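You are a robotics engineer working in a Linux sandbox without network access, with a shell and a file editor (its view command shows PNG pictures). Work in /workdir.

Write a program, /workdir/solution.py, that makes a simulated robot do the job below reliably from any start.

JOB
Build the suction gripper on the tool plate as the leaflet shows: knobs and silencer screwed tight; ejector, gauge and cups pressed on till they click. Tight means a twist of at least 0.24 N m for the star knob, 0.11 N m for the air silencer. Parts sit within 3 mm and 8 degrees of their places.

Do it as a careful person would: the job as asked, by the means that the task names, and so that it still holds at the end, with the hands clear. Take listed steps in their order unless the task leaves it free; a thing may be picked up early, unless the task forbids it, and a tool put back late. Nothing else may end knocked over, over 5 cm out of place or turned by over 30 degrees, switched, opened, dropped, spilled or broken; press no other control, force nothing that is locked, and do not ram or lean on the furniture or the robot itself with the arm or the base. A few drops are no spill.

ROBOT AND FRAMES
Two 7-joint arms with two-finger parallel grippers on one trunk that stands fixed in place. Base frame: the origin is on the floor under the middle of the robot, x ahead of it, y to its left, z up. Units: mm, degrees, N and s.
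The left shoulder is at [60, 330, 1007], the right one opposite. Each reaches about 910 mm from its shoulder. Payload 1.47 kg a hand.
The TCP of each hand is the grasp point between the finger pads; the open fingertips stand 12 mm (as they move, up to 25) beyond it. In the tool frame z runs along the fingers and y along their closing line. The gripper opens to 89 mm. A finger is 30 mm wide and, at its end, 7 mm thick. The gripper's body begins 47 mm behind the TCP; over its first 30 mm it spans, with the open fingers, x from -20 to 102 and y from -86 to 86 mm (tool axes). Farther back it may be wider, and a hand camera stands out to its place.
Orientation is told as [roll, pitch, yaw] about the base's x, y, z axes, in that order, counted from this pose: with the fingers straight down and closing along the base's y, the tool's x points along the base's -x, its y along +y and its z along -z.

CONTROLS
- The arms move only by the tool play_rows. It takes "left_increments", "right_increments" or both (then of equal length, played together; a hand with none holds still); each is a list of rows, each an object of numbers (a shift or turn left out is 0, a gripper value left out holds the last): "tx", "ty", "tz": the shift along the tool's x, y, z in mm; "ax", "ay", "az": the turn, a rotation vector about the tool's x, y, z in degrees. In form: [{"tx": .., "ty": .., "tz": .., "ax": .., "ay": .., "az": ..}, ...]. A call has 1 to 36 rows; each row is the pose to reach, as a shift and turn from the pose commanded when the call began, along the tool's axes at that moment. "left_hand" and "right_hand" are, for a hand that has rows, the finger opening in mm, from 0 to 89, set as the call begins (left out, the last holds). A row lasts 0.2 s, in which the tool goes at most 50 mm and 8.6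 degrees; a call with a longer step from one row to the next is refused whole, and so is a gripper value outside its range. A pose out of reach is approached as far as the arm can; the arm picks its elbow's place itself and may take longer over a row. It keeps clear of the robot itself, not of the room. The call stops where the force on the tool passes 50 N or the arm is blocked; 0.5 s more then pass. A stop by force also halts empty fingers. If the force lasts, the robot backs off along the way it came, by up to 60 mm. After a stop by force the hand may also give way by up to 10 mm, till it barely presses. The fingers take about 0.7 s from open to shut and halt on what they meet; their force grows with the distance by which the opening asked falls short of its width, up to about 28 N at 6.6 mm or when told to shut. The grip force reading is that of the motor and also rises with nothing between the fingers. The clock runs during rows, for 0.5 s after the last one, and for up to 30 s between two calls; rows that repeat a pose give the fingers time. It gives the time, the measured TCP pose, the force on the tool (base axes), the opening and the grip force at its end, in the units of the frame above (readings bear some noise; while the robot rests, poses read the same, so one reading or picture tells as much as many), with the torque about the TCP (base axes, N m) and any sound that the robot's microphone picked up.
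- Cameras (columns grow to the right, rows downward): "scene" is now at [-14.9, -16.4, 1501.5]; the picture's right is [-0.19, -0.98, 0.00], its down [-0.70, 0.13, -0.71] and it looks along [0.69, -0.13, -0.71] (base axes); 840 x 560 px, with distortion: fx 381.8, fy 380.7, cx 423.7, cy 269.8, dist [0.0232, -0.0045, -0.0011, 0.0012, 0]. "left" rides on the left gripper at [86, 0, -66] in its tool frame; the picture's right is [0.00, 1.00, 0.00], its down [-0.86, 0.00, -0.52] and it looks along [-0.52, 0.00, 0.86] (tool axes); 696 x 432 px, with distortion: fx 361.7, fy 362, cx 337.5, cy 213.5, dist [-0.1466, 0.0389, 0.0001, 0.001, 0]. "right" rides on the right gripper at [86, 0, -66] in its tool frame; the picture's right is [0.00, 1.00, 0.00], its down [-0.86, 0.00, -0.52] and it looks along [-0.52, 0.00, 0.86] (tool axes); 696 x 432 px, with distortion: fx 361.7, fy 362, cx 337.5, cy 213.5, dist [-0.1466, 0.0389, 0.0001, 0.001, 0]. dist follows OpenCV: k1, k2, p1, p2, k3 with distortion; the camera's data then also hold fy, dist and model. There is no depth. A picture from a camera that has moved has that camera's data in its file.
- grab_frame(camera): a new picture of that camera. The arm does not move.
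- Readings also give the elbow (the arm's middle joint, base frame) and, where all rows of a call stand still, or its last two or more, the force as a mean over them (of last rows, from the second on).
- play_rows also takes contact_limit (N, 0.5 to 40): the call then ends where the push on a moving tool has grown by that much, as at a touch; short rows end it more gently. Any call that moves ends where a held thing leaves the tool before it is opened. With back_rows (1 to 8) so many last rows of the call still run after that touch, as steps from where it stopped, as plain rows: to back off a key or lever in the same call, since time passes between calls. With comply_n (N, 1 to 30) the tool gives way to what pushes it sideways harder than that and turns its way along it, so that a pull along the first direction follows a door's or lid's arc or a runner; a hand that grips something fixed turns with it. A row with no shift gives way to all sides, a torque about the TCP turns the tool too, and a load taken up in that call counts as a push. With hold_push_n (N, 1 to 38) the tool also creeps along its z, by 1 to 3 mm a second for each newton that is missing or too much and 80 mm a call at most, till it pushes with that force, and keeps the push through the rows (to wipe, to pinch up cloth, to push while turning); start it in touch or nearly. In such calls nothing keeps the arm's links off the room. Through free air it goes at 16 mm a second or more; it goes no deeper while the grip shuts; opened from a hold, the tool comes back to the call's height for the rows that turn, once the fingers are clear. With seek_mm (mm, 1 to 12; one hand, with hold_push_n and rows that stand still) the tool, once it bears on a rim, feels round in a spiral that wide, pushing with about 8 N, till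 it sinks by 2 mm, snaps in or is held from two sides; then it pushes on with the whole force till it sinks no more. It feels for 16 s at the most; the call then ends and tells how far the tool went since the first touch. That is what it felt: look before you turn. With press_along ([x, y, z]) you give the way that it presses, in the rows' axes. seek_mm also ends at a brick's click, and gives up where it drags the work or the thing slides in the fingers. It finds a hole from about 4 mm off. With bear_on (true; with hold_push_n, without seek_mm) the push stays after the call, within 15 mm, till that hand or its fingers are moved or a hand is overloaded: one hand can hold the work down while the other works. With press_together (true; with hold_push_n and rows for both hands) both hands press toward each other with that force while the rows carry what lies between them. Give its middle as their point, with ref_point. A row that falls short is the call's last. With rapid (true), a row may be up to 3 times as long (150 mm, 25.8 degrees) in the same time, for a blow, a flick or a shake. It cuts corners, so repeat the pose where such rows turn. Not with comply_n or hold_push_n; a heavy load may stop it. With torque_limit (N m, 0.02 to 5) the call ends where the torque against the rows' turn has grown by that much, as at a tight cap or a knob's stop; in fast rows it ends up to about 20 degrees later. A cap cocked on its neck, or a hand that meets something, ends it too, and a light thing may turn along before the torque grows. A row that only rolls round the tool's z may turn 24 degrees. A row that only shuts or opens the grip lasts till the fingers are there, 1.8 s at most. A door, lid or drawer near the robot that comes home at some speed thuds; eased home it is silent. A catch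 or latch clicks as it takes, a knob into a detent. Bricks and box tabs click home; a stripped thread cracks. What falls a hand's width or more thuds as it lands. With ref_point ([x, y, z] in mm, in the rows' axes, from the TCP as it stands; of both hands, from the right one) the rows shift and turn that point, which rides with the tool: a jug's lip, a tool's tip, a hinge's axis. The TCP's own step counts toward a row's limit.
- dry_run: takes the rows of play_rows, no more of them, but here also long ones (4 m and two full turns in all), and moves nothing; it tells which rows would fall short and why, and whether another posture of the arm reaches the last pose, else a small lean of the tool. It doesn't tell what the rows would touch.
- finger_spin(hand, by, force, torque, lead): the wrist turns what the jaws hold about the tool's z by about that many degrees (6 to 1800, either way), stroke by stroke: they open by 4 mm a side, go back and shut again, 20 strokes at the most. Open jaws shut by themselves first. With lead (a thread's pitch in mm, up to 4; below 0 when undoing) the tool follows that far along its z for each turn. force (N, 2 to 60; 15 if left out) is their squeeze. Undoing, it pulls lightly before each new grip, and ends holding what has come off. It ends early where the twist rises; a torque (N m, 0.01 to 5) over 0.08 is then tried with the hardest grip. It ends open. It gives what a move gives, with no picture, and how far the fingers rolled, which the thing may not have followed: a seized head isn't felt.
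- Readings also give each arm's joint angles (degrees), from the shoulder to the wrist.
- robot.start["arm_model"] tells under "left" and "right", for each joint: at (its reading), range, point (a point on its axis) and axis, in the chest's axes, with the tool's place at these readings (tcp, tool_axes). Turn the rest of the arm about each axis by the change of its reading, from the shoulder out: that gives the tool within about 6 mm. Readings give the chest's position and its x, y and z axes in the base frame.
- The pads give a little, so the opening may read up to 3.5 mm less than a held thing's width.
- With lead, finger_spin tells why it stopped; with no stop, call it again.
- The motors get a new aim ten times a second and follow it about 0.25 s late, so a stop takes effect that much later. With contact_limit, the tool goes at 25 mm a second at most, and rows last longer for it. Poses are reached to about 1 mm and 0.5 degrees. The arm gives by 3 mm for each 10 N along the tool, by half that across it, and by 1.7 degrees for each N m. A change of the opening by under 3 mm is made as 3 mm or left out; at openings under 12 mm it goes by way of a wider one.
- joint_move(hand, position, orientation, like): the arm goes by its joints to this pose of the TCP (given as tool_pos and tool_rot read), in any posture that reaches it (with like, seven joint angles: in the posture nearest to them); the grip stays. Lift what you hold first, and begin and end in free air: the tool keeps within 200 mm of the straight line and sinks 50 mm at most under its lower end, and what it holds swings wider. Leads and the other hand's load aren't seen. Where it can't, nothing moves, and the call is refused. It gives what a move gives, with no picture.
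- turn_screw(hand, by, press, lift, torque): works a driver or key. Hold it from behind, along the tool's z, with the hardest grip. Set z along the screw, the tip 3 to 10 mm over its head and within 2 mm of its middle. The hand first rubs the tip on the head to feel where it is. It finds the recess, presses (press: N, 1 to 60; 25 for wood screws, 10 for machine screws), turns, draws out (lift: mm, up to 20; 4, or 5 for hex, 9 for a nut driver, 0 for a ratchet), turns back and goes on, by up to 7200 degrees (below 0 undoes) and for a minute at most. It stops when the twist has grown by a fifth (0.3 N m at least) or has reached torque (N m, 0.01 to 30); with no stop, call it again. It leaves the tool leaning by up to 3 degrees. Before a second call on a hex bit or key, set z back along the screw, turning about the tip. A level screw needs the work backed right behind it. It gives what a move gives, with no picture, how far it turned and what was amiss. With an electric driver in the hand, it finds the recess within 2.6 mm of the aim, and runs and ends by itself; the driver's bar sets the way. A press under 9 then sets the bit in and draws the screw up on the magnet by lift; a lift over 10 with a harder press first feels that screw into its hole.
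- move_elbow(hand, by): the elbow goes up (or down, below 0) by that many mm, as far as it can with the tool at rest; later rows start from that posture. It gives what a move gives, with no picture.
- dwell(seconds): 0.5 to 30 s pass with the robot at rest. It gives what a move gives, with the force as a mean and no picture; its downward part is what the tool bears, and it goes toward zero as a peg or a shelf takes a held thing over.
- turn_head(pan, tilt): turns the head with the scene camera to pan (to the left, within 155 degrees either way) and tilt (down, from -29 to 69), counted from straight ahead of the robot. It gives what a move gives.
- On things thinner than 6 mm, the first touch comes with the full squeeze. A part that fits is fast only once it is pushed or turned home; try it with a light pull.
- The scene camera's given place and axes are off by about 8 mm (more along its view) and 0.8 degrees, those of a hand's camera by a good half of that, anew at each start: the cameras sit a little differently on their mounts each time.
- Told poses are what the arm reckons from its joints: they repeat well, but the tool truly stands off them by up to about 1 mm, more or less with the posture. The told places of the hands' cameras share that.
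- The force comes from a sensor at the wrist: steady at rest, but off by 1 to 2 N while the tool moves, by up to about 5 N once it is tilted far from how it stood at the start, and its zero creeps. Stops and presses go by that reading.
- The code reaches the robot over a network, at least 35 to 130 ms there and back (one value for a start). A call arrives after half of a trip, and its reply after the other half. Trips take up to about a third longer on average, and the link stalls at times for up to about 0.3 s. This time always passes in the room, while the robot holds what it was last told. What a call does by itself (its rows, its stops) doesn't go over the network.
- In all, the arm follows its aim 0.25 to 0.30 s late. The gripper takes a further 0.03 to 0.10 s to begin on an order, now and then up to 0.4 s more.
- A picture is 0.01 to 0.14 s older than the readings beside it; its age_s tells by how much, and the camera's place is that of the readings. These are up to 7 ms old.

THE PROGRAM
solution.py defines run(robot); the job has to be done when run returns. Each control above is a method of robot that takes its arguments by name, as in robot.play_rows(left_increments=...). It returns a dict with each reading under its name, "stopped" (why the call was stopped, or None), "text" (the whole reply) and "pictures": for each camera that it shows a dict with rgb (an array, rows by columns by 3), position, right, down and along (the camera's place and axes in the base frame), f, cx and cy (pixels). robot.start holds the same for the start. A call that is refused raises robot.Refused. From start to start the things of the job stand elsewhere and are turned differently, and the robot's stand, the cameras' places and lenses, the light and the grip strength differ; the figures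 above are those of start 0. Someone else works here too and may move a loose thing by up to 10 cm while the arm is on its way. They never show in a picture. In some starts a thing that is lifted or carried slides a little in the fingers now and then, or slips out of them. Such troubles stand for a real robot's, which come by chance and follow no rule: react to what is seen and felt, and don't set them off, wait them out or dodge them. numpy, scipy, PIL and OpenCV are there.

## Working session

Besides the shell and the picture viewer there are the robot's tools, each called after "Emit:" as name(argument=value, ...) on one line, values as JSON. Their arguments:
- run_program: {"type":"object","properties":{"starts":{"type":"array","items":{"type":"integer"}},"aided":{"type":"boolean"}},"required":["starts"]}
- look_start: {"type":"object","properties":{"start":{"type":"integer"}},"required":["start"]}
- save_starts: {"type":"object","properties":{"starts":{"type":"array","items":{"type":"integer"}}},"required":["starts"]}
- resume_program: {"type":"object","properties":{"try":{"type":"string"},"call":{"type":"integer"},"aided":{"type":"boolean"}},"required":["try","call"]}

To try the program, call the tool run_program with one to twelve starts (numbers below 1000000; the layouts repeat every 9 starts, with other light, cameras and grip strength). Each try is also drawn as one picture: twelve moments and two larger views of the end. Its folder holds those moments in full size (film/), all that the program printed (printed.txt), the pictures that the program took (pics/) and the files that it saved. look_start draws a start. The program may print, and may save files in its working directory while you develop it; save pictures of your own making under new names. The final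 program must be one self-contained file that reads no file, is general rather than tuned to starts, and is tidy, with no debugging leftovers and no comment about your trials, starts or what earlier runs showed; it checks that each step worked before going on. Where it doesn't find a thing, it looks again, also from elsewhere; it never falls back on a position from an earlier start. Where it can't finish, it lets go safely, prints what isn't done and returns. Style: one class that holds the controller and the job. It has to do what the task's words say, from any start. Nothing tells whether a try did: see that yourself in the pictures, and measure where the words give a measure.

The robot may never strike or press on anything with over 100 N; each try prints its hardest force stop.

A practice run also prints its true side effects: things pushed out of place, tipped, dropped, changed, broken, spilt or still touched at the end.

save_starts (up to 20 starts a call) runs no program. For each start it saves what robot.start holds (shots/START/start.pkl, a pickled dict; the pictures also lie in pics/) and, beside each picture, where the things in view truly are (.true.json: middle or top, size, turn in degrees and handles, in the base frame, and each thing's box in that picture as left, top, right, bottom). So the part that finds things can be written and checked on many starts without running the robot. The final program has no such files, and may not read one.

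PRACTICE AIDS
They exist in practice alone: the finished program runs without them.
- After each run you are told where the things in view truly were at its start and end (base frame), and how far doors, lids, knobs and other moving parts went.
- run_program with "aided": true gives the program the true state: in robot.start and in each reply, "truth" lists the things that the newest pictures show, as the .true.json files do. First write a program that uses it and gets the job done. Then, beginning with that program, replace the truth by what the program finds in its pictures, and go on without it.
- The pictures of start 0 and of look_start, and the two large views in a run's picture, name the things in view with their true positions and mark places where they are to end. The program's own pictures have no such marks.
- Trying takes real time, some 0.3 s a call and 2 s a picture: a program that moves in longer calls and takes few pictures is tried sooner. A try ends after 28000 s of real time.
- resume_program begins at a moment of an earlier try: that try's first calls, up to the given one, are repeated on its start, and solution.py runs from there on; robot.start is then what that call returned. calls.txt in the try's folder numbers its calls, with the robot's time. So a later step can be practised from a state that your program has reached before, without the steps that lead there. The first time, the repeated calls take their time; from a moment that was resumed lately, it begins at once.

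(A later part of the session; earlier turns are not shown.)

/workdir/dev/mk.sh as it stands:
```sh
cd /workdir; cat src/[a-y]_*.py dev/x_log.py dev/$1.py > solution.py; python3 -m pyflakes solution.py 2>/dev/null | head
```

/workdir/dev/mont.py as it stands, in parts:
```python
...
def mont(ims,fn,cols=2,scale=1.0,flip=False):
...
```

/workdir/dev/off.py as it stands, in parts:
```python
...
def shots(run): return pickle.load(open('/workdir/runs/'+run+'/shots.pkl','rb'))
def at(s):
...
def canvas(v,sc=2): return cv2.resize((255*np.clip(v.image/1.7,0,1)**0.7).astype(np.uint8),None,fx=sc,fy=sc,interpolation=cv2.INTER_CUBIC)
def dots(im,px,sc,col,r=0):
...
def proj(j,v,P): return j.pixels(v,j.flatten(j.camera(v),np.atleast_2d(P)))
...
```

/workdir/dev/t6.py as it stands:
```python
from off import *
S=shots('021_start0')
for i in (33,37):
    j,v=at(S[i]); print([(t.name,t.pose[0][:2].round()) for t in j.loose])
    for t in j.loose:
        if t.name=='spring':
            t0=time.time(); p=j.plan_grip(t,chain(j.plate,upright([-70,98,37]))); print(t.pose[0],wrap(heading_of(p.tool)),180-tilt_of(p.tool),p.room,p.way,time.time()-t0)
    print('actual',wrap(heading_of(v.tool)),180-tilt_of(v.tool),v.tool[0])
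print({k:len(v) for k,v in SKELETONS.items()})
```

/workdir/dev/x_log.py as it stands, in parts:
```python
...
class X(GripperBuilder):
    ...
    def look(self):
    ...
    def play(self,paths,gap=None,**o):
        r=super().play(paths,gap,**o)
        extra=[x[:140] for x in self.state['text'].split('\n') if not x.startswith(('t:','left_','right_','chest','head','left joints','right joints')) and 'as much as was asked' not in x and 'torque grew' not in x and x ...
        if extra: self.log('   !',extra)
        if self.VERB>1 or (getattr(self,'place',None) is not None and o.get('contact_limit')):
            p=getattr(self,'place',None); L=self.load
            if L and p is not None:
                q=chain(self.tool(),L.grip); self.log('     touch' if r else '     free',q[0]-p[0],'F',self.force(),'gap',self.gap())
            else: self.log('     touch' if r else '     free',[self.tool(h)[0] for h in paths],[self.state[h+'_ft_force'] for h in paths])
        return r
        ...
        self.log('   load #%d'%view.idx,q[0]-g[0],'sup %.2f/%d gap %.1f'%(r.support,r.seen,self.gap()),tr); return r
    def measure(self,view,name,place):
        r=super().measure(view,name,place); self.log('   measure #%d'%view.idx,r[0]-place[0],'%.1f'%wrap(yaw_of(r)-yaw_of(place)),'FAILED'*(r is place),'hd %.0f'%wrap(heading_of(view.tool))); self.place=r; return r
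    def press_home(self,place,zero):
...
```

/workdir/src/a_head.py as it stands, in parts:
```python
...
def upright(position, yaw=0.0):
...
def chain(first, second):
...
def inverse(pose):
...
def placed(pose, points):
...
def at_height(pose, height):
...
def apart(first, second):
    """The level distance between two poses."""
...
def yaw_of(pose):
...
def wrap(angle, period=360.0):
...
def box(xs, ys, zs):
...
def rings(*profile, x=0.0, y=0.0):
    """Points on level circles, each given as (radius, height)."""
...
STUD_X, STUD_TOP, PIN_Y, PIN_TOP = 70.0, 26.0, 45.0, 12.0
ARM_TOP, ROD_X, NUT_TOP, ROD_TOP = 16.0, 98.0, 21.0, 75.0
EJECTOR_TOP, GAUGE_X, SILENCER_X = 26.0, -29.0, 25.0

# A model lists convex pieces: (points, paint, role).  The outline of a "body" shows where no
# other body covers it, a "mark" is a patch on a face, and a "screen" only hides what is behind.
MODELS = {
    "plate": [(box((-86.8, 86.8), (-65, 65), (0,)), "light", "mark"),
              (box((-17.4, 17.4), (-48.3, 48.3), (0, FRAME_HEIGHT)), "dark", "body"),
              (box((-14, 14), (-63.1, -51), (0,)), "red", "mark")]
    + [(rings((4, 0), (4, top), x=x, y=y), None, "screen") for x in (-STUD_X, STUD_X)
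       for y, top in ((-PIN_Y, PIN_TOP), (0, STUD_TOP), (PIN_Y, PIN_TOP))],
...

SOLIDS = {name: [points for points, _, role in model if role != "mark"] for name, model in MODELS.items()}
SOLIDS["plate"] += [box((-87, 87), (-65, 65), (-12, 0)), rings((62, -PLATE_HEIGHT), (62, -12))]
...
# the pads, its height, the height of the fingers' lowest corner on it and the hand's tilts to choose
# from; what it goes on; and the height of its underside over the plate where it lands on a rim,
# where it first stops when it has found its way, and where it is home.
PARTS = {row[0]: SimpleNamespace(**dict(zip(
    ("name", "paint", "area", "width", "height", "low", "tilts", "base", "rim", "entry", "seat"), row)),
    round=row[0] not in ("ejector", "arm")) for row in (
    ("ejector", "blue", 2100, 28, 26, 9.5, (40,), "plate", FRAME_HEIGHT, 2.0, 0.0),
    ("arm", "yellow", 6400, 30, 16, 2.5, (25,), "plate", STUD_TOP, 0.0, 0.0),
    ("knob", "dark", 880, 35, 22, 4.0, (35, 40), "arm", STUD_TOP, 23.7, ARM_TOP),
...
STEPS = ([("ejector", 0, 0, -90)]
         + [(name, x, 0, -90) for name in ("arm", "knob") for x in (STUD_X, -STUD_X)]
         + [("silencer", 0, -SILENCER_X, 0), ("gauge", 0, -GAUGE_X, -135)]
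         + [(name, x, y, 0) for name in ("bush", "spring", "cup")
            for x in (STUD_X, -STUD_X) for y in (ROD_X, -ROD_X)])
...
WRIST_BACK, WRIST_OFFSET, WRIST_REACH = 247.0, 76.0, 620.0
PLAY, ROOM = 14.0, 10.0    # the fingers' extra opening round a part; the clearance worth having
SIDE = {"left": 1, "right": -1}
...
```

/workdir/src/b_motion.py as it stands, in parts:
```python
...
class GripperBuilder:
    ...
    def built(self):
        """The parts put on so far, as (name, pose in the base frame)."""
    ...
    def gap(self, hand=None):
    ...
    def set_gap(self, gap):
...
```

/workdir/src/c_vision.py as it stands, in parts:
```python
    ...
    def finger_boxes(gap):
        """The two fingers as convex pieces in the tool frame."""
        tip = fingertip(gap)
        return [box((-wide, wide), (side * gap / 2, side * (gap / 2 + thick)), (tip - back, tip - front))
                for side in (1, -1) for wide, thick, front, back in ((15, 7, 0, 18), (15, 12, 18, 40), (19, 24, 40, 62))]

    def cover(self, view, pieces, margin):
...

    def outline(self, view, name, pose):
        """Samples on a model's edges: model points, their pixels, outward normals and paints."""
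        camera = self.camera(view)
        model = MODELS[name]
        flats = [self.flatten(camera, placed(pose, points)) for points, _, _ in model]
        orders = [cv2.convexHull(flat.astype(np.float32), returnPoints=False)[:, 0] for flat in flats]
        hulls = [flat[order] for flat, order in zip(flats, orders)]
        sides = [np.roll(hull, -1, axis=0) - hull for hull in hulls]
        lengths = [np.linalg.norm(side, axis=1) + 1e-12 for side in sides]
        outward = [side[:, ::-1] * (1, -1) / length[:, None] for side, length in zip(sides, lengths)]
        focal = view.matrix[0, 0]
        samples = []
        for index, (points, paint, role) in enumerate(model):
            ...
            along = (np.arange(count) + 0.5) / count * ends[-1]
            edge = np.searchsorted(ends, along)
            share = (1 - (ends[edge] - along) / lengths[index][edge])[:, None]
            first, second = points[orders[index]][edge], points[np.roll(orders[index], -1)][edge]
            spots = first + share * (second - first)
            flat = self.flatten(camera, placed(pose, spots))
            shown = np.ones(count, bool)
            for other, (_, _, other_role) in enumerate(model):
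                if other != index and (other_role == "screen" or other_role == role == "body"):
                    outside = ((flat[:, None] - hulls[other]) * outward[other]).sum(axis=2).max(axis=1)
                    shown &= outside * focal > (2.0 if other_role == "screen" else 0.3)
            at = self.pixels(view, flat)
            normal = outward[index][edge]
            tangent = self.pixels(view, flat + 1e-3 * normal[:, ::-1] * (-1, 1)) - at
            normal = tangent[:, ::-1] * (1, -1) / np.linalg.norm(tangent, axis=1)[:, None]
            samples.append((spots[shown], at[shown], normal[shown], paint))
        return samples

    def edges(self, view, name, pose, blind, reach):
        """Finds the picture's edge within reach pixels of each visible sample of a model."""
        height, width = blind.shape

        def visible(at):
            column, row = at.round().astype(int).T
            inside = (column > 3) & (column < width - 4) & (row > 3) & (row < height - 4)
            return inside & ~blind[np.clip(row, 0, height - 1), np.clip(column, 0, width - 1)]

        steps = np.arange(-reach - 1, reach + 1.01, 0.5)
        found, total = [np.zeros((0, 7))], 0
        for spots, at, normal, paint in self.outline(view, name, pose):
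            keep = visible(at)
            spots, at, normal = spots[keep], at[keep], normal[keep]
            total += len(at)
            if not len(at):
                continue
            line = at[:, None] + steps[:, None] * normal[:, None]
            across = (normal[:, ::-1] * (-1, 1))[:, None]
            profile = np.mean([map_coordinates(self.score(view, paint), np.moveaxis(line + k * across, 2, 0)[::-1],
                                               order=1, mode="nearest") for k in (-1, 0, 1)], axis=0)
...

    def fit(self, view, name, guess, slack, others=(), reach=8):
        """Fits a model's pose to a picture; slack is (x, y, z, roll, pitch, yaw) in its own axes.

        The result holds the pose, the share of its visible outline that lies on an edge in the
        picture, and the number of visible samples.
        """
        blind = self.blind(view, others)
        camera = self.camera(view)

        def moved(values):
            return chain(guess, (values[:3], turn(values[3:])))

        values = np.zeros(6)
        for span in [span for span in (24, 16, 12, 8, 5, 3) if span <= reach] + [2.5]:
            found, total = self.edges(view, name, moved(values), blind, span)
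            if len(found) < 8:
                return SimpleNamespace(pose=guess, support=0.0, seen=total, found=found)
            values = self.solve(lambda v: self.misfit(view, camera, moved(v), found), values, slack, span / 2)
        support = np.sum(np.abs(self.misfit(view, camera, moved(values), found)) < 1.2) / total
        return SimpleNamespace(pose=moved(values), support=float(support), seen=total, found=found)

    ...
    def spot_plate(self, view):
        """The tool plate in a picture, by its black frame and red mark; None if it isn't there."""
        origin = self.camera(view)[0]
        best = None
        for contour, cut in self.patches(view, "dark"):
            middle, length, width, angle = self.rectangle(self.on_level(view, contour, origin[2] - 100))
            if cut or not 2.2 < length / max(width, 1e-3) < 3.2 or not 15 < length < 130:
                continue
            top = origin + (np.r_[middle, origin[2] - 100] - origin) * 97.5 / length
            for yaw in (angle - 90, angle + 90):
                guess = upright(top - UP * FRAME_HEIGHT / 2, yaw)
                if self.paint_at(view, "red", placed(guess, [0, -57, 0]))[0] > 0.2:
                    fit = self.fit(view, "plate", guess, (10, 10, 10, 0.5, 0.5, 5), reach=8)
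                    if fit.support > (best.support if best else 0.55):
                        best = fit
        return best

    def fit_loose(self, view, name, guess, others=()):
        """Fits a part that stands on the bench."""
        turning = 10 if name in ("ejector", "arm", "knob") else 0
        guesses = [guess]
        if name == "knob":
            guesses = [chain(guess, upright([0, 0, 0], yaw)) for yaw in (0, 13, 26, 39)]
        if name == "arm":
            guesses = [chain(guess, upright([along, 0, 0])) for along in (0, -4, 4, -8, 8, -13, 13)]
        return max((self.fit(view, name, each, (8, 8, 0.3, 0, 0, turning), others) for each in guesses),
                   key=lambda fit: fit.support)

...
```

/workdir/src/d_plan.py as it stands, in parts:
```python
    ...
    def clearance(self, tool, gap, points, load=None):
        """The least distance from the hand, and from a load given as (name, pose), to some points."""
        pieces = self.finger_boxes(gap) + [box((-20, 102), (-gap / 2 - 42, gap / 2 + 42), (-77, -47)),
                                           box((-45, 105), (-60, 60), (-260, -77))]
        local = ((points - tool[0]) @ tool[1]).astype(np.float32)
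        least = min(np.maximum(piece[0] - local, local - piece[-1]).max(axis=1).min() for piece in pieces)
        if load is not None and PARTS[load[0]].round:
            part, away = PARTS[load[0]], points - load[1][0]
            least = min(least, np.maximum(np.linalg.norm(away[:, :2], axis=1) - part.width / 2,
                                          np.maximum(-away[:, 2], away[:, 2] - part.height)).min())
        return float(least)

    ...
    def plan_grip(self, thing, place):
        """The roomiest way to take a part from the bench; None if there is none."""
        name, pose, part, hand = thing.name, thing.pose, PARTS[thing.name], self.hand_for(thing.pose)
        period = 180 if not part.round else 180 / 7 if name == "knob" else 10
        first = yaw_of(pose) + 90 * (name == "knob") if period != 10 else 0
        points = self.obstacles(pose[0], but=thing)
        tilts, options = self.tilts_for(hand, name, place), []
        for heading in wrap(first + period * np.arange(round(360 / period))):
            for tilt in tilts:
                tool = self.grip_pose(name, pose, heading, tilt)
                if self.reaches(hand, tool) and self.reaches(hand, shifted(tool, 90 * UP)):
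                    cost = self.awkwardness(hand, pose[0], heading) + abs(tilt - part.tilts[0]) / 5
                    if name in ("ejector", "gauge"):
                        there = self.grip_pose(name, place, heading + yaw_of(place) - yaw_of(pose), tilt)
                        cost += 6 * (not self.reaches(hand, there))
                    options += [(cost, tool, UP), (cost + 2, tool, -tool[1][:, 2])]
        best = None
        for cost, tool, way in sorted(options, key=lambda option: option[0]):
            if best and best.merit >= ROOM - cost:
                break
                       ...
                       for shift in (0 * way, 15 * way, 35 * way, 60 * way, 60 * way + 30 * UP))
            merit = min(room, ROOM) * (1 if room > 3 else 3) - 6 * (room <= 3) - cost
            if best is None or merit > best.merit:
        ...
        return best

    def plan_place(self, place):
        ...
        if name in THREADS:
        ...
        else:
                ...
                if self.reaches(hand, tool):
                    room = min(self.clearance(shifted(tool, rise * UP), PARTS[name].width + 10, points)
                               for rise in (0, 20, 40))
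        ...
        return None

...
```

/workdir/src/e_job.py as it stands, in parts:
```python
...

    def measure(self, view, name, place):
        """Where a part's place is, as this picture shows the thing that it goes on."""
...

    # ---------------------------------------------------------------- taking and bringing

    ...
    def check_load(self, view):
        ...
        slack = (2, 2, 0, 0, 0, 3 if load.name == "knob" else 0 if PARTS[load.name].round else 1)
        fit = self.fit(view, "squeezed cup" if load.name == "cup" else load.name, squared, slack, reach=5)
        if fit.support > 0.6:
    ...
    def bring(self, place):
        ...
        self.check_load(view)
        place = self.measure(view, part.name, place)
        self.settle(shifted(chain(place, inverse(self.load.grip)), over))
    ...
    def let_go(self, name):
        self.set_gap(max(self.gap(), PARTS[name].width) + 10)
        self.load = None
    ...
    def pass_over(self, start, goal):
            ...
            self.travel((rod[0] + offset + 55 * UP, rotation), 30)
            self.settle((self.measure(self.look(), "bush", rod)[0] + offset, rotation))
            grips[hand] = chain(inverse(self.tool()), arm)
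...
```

```bash
cd /workdir && python3 - <<'E'
p='/workdir/src/d_plan.py'; s=open(p).read()
s=s.replace('''        least = min(np.maximum(piece[0] - local, local - piece[-1]).max(axis=1).min() for piece in pieces)
''','''        x, y, z = local[:, 0], np.abs(local[:, 1]), local[:, 2]
        least = min(np.max([low[0] - x, x - high[0], low[1] - y, y - high[1], low[2] - z, z - high[2]], axis=0).min()
                    for low, high in ((piece[0], piece[-1]) for piece in pieces) if high[1] > 0)
''')
open(p,'w').write(s)
p='/workdir/src/c_vision.py'; s=open(p).read()
s=s.replace('''for wide, thick, front, back in ((15, 7, 0, 18), (15, 12, 18, 40), (19, 24, 40, 62))]''','''
                for wide, thick, front, back in ((15, 7, 0, 18), (15, 12, 18, 38), (17, 22, 38, 48), (18, 34, 48, 72))]''').replace("for side in (1, -1) \n","for side in (1, -1)\n")
# models instead of names
s=s.replace('''    def outline(self, view, name, pose):''','''    def outline(self, view, model, pose):''').replace("        model = MODELS[name]\n        flats","        flats")
s=s.replace('''                if other != index and (other_role == "screen" or other_role == role == "body"):''','''                if other != index and (other_role == "screen" or other_role == "body" and role != "mark"):''')
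s=s.replace("def edges(self, view, name, pose, blind, reach):","def edges(self, view, model, pose, blind, reach):").replace("in self.outline(view, name, pose):\n            keep = visible(at)","in self.outline(view, model, pose):\n            keep = visible(at) & (np.linalg.norm(spots[:, :2], axis=1) < 130)")
s=s.replace("def fit(self, view, name, guess,","def fit(self, view, model, guess,").replace("self.edges(view, name, moved","self.edges(view, model, moved")
s=s.replace('self.fit(view, "plate", guess','self.fit(view, MODELS["plate"], guess').replace("self.fit(view, name, each,","self.fit(view, MODELS[name], each,")
open(p,'w').write(s)
p='/workdir/src/a_head.py'; s=open(p).read()
s=s.replace('''# A model lists convex pieces: (points, paint, role).  The outline of a "body" shows where no
# other body covers it, a "mark" is a patch on a face, and a "screen" only hides what is behind.''','''# A model lists convex pieces: (points, paint, role).  The outline of a "body" or a "floor" shows
# where no other body covers it, a "mark" is a patch on a top face, and a "screen" hides them all.''')
s=s.replace('''(0,)), "light", "mark"),
              (box((-17.4''','''(0,)), "light", "floor"),
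              (box((-17.4''').replace('''(0,)), "red", "mark")]
    + [(rings((4, 0)''','''(0,)), "red", "floor")]
    + [(rings((4, 0)''')
s=s.replace('''if role != "mark"] for name''','''if role in ("body", "screen")] for name''')
open(p,'w').write(s)
p='/workdir/src/e_job.py'; s=open(p).read()
a=s.index('    def measure('); b=s.index('    # ---------------------------------------------------------------- taking')
s=s[:a]+'''    def measure(self, view, place):
        """Where a place on the plate truly is, as a picture shows the plate, ejector and arms round it."""
        things = [("plate", self.plate)] + self.built()
        model = [(placed(chain(inverse(place), pose), points), paint, role) for name, pose in things
                 if name not in PARTS or not PARTS[name].round for points, paint, role in MODELS[name]]
        others = [(name, pose) for name, pose in things[1:] if PARTS[name].round]
        if self.load:
            others.append((self.load.name, chain(view.tool, self.load.grip)))
        fit = self.fit(view, model, place, (1.5, 1.5, 1, 0, 0, 0.5), others, reach=5)
        return at_height(fit.pose, place[0][2]) if fit.seen >= 40 and fit.support > 0.5 else place

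'''+s[b:]
s=s.replace('self.measure(view, part.name, place)','self.measure(view, place)').replace('self.measure(self.look(), "bush", rod)','self.measure(self.look(), rod)')
s=s.replace('''self.fit(view, "squeezed cup" if load.name == "cup" else load.name, squared''','''self.fit(view, MODELS["squeezed cup" if load.name == "cup" else load.name], squared''')
s=s.replace("self.set_gap(max(self.gap(), PARTS[name].width) + 10)","self.set_gap(min(max(self.gap(), PARTS[name].width) + 10, 89))")
open(p,'w').write(s)
p='/workdir/dev/x_log.py'; s=open(p).read()
s=s.replace("def measure(self,view,name,place):\n        r=super().measure(view,name,place)","def measure(self,view,place):\n        r=super().measure(view,place)")
s=s.replace("(getattr(self,'place',None) is not None and o.get('contact_limit'))","(o.get('contact_limit') and (r or getattr(self,'place',None) is not None))")
open(p,'w').write(s)
p='/workdir/src/a_head.py'; s=open(p).read()
s=s.replace('''"tilts", "base", "rim"''','''"tilts", "rim"''')
import re
s=re.sub(r'\), "(plate|arm|ejector)", (?=[A-Z0-9])',r'), ',s)
s=s.replace("from; what it goes on; and the height","from; and the height")
open(p,'w').write(s)
E
sed -n '/^PARTS/,/^$/p' src/a_head.py
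cat > dev/t7.py <<'E'
from off import *
ims=[]
for run,idx in (('019_start0',(19,23,24,25,29)),('020_start0',(3,7,11)),('021_start0',(3,7,11,15,19,23,27,31,35))):
    S=shots(run)
    for i in idx:
        j,v=at(S[i]); name,x,y,yaw=STEPS[len(j.fitted)]
        if run=='019_start0' and i==23: x=-70
        if i in (24,25) and run=='019_start0': x,y,name=-70,98*SIDE[j.hand],'bush'
        place=chain(j.plate,upright([x,y,PARTS[name].seat],yaw))
        F=[]; of=j.fit
        def fit(*a,**k): F.append((of(*a,**k),a)); return F[-1][0]
        j.fit=fit; t=time.time(); r=j.measure(v,place); f,a=F[0]
        print(run,i,name,x,y,f.pose[0]-place[0],'%.2f'%wrap(yaw_of(f.pose)-yaw_of(place)),'sup %.2f/%d'%(f.support,f.seen),'%.1fs'%(time.time()-t))
        if run=='021_start0' and i in (7,11):
            im=canvas(v); dots(im,proj(j,v,placed(f.pose,f.found[:,:3])),2,(255,0,255),1); dots(im,f.found[:,3:5],2,(0,255,0))
            for n,p in j.built():
                if n=='arm':
                    pp=chain(f.pose,chain(inverse(place),p))
                    for xx in (-98,98): dots(im,proj(j,v,placed(pp,rings((4,74),(4,21),x=xx))),2,(255,0,0))
            ims.append(im)
mont(ims,'/workdir/pics/m.png',1)
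E
cd dev; python3 t6.py; python3 t7.py
```

```text
PARTS = {row[0]: SimpleNamespace(**dict(zip(
    ("name", "paint", "area", "width", "height", "low", "tilts", "rim", "entry", "seat"), row)),
    round=row[0] not in ("ejector", "arm")) for row in (
    ("ejector", "blue", 2100, 28, 26, 9.5, (40,), FRAME_HEIGHT, 2.0, 0.0),
    ("arm", "yellow", 6400, 30, 16, 2.5, (25,), STUD_TOP, 0.0, 0.0),
    ("knob", "dark", 880, 35, 22, 4.0, (35, 40), STUD_TOP, 23.7, ARM_TOP),
    ("silencer", "light", 420, 24.5, 40, 12.0, (35, 45, 55), 34.0, 31.0, EJECTOR_TOP),
    ("gauge", "light", 800, 35, 26, 6.0, (35, 45, 55), 38.0, 35.4, EJECTOR_TOP),
    ("bush", "yellow", 280, 19, 16, 2.0, (40, 35, 45, 25), ROD_TOP, NUT_TOP, NUT_TOP),
    ("spring", "green", 220, 17, 26, 4.0, (40, 35, 45, 25), ROD_TOP, 37.0, 37.0),
    ("cup", "dark", 1810, 45, 40, 14.0, (40, 35, 45, 25), ROD_TOP, 73.3, 63.0))}

[('spring', array([ 749., -298.])), ('cup', array([ 719., -365.])), ('cup', array([ 739., -249.])), ('spring', array([ 612., -103.])), ('cup', array([ 587., -254.])), ('cup', array([ 700., -155.]))]
[ 748.97 -297.55  740.52] 80.0 45.0 3.13191214346239 [0. 0. 1.] 0.17529869079589844
[ 611.92 -102.57  740.5 ] 20.0 45.0 3.0172462463378906 [-0.66 -0.24  0.71] 0.4025449752807617
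actual -9.9928373170344 40.00093598983324 [ 742.1 -297.2  817.7]
[('cup', array([ 719., -364.])), ('cup', array([ 738., -244.])), ('spring', array([ 612., -103.])), ('cup', array([ 587., -254.])), ('cup', array([ 700., -155.]))]
[ 611.76 -103.02  740.55] 20.0 45.0 3.1969051361083984 [-0.66 -0.24  0.71] 0.42302894592285156
actual -30.055509584337074 39.70168177083596 [ 606.  -101.   816.8]
{'plate': 2146, 'ejector': 336, 'arm': 740, 'knob': 272, 'silencer': 303, 'gauge': 218, 'bush': 122, 'spring': 147, 'cup': 389}
019_start0 19 ejector 0 0 [-0.3   0.16 -0.2 ] 0.06 sup 0.99/170 0.1s
019_start0 23 arm -70 0 [ 0.28 -0.29 -1.04] 0.09 sup 0.96/312 0.1s
019_start0 24 bush -70 98 [-0.34  0.24  0.87] 0.13 sup 0.85/272 0.1s
019_start0 25 bush -70 -98 [-0.44 -0.15  0.83] -0.17 sup 0.94/355 0.1s
019_start0 29 arm -70.0 0 [ 0.19 -0.26 -0.8 ] 0.15 sup 0.86/344 0.2s
020_start0 3 knob 70.0 0 [-0.19 -0.22  0.11] -0.01 sup 1.00/228 0.2s
020_start0 7 knob -70.0 0 [-0.31 -0.03  0.52] 0.07 sup 0.85/565 0.2s
020_start0 11 silencer 0 -25.0 [-0.11 -0.05  0.13] 0.09 sup 0.99/359 0.2s
021_start0 3 silencer 0 -25.0 [0.01 0.02 0.35] 0.09 sup 0.99/347 0.2s
021_start0 7 gauge 0 29.0 [-0.09  0.27  0.57] -0.01 sup 0.80/398 0.2s
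021_start0 11 bush 70.0 98.0 [ 0.29  0.12 -0.28] -0.07 sup 0.98/91 0.2s
021_start0 15 bush 70.0 -98.0 [ 0.3  -0.17  0.49] 0.13 sup 0.99/132 0.1s
021_start0 19 bush -70.0 98.0 [-0.19  0.29  0.65] 0.12 sup 0.98/170 0.2s
021_start0 23 bush -70.0 -98.0 [-0.09  0.02  1.45] -0.00 sup 0.94/271 0.1s
021_start0 27 spring 70.0 98.0 [ 0.16  2.34 -0.2 ] -0.08 sup 0.94/86 0.1s
021_start0 31 spring 70.0 -98.0 [ 0.24 -0.09  0.53] 0.11 sup 0.98/137 0.1s
021_start0 35 spring -70.0 98.0 [-0.28  0.31  0.86] -0.07 sup 0.99/171 0.1s
```

View /workdir/pics/m.png

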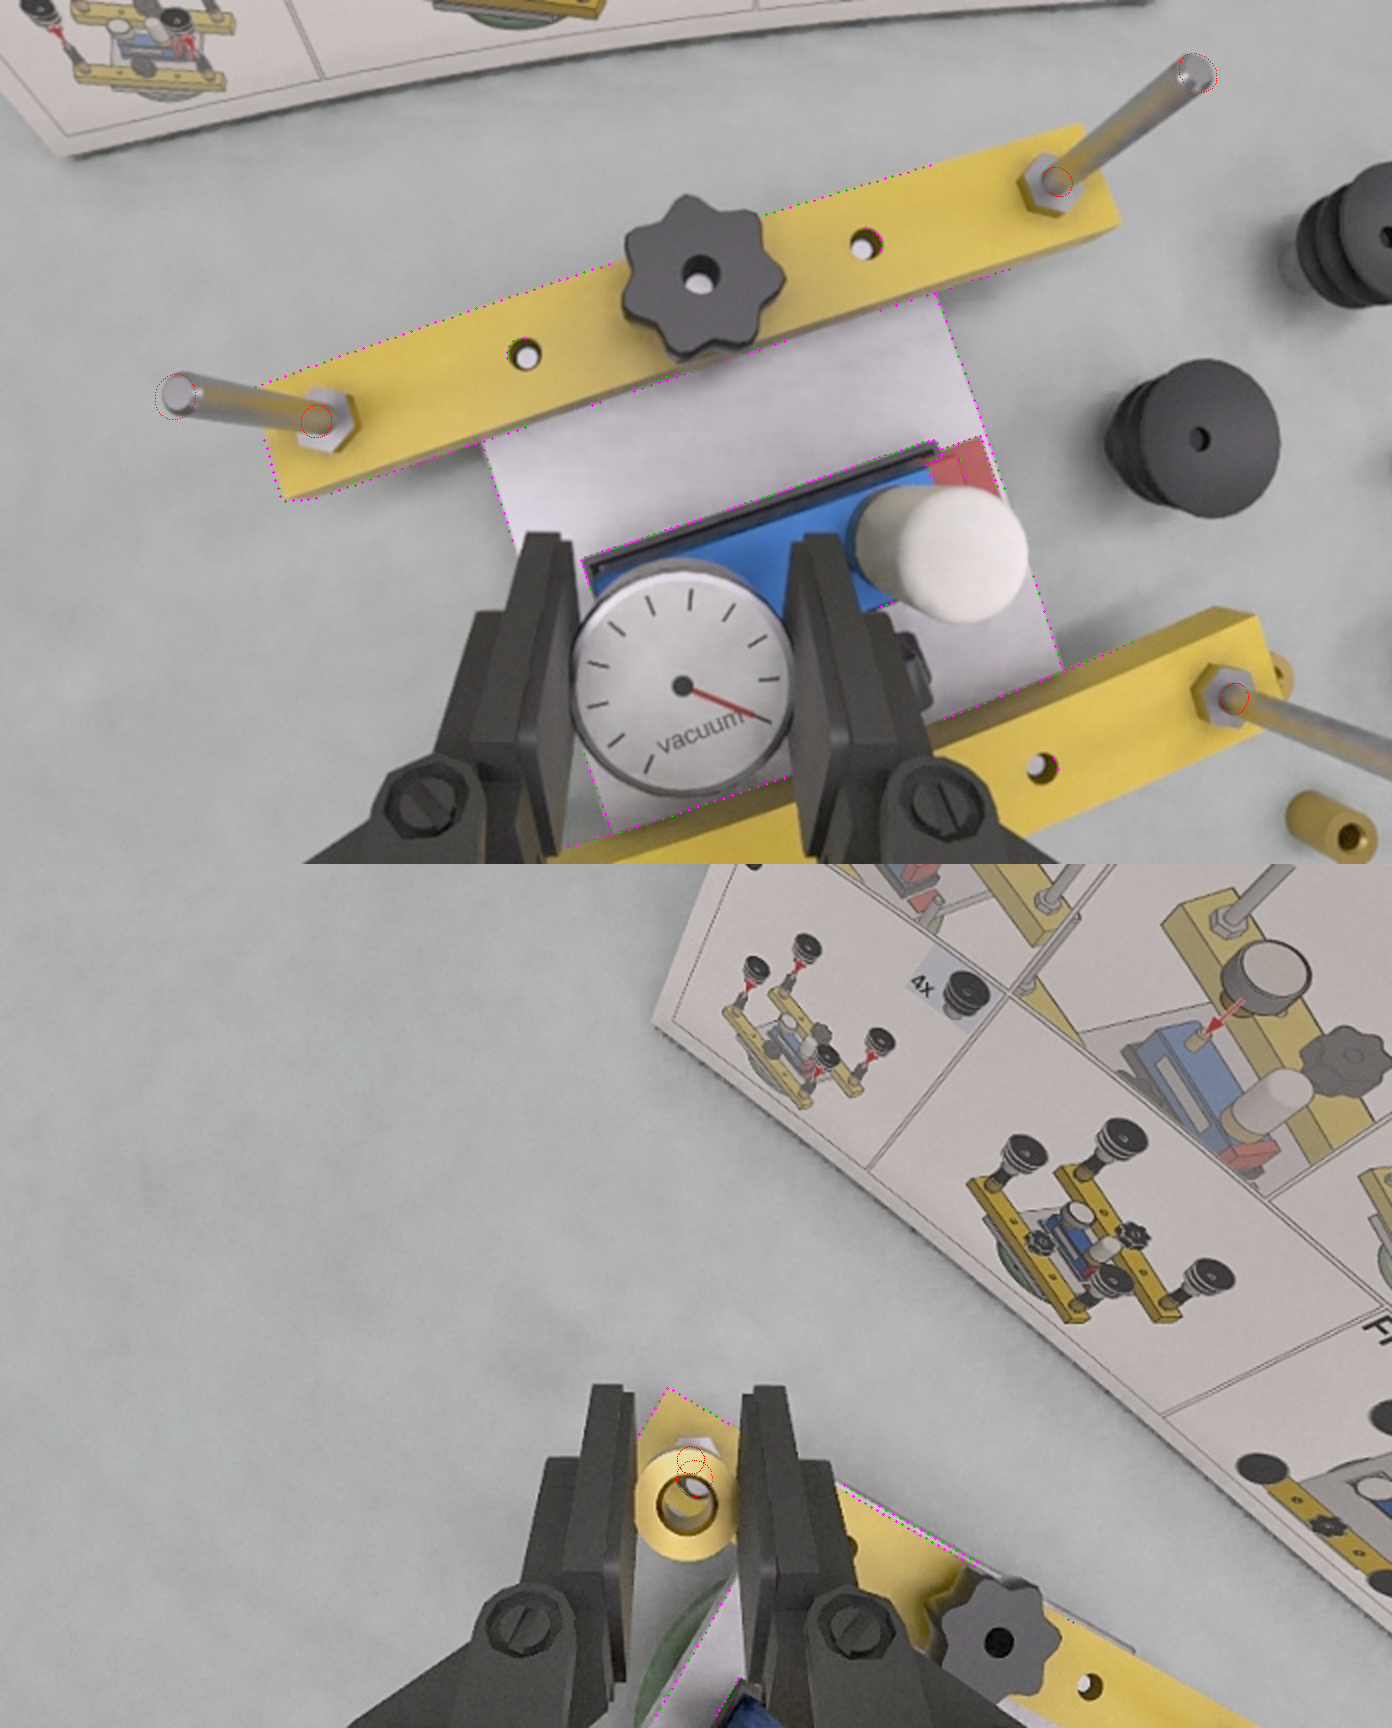

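```bash
cd /workdir && python3 - <<'E'
p='/workdir/src/a_head.py'; s=open(p).read()
s=s.replace("ROD_TOP = 16.0, 98.0,","ROD_TOP = 16.0, 97.0,").replace("PLAY, ROOM = 14.0, 10.0","PLAY, ROOM = 9.0, 10.0")
open(p,'w').write(s)
p='/workdir/src/d_plan.py'; s=open(p).read()
s=s.replace("merit = min(room, ROOM) * (1 if room > 3 else 3) - 6 * (room <= 3) - cost","merit = min(room, ROOM) + 3 * min(room - 4, 0) - cost")
s=s.replace("PARTS[name].width + 10, points","PARTS[name].width + PLAY, points")
open(p,'w').write(s)
p='/workdir/src/e_job.py'; s=open(p).read()
s=s.replace('''others, reach=5)
        return at_height(fit.pose, place[0][2]) if fit.seen >= 40 and fit.support > 0.5 else place''','''others, reach=3)
        trusted = fit.seen >= 40 and fit.support > 0.6 and apart(fit.pose, place) < 1.5
        return at_height(fit.pose, place[0][2]) if trusted else place''')
s=s.replace("PARTS[name].width) + 10, 89","PARTS[name].width) + PLAY, 89")
open(p,'w').write(s)
E
cd dev; python3 t6.py | grep -v "^\[(" ; sed -i 's/98\*SIDE/97*SIDE/' t7.py; python3 t7.py | tail -9; sh mk.sh full
```

```text
[ 748.97 -297.55  740.52] 80.0 40.0 3.7807083129882812 [-0.11 -0.63  0.77] 0.1831531524658203
[ 611.92 -102.57  740.5 ] 20.0 45.0 3.739551544189453 [-0.66 -0.24  0.71] 0.4161708354949951
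actual -9.9928373170344 40.00093598983324 [ 742.1 -297.2  817.7]
[ 611.76 -103.02  740.55] 20.0 45.0 3.919210433959961 [-0.66 -0.24  0.71] 0.3856496810913086
actual -30.055509584337074 39.70168177083596 [ 606.  -101.   816.8]
{'plate': 2146, 'ejector': 336, 'arm': 744, 'knob': 272, 'silencer': 303, 'gauge': 218, 'bush': 122, 'spring': 147, 'cup': 389}
021_start0 3 silencer 0 -25.0 [0.01 0.01 0.35] 0.09 sup 0.98/350 0.1s
021_start0 7 gauge 0 29.0 [-0.09  0.27  0.57] -0.01 sup 0.80/397 0.1s
021_start0 11 bush 70.0 97.0 [ 0.29  0.12 -0.26] -0.07 sup 0.99/91 0.1s
021_start0 15 bush 70.0 -97.0 [ 0.3  -0.18  0.51] 0.13 sup 0.99/133 0.1s
021_start0 19 bush -70.0 97.0 [-0.19  0.29  0.65] 0.12 sup 0.98/170 0.1s
021_start0 23 bush -70.0 -97.0 [-0.1   0.02  1.46] -0.01 sup 0.94/272 0.1s
021_start0 27 spring 70.0 97.0 [ 0.19  0.07 -0.01] -0.11 sup 0.97/87 0.1s
021_start0 31 spring 70.0 -97.0 [ 0.23 -0.1   0.54] 0.10 sup 0.98/140 0.1s
021_start0 35 spring -70.0 97.0 [-0.28  0.31  0.87] -0.07 sup 0.98/172 0.1s
```

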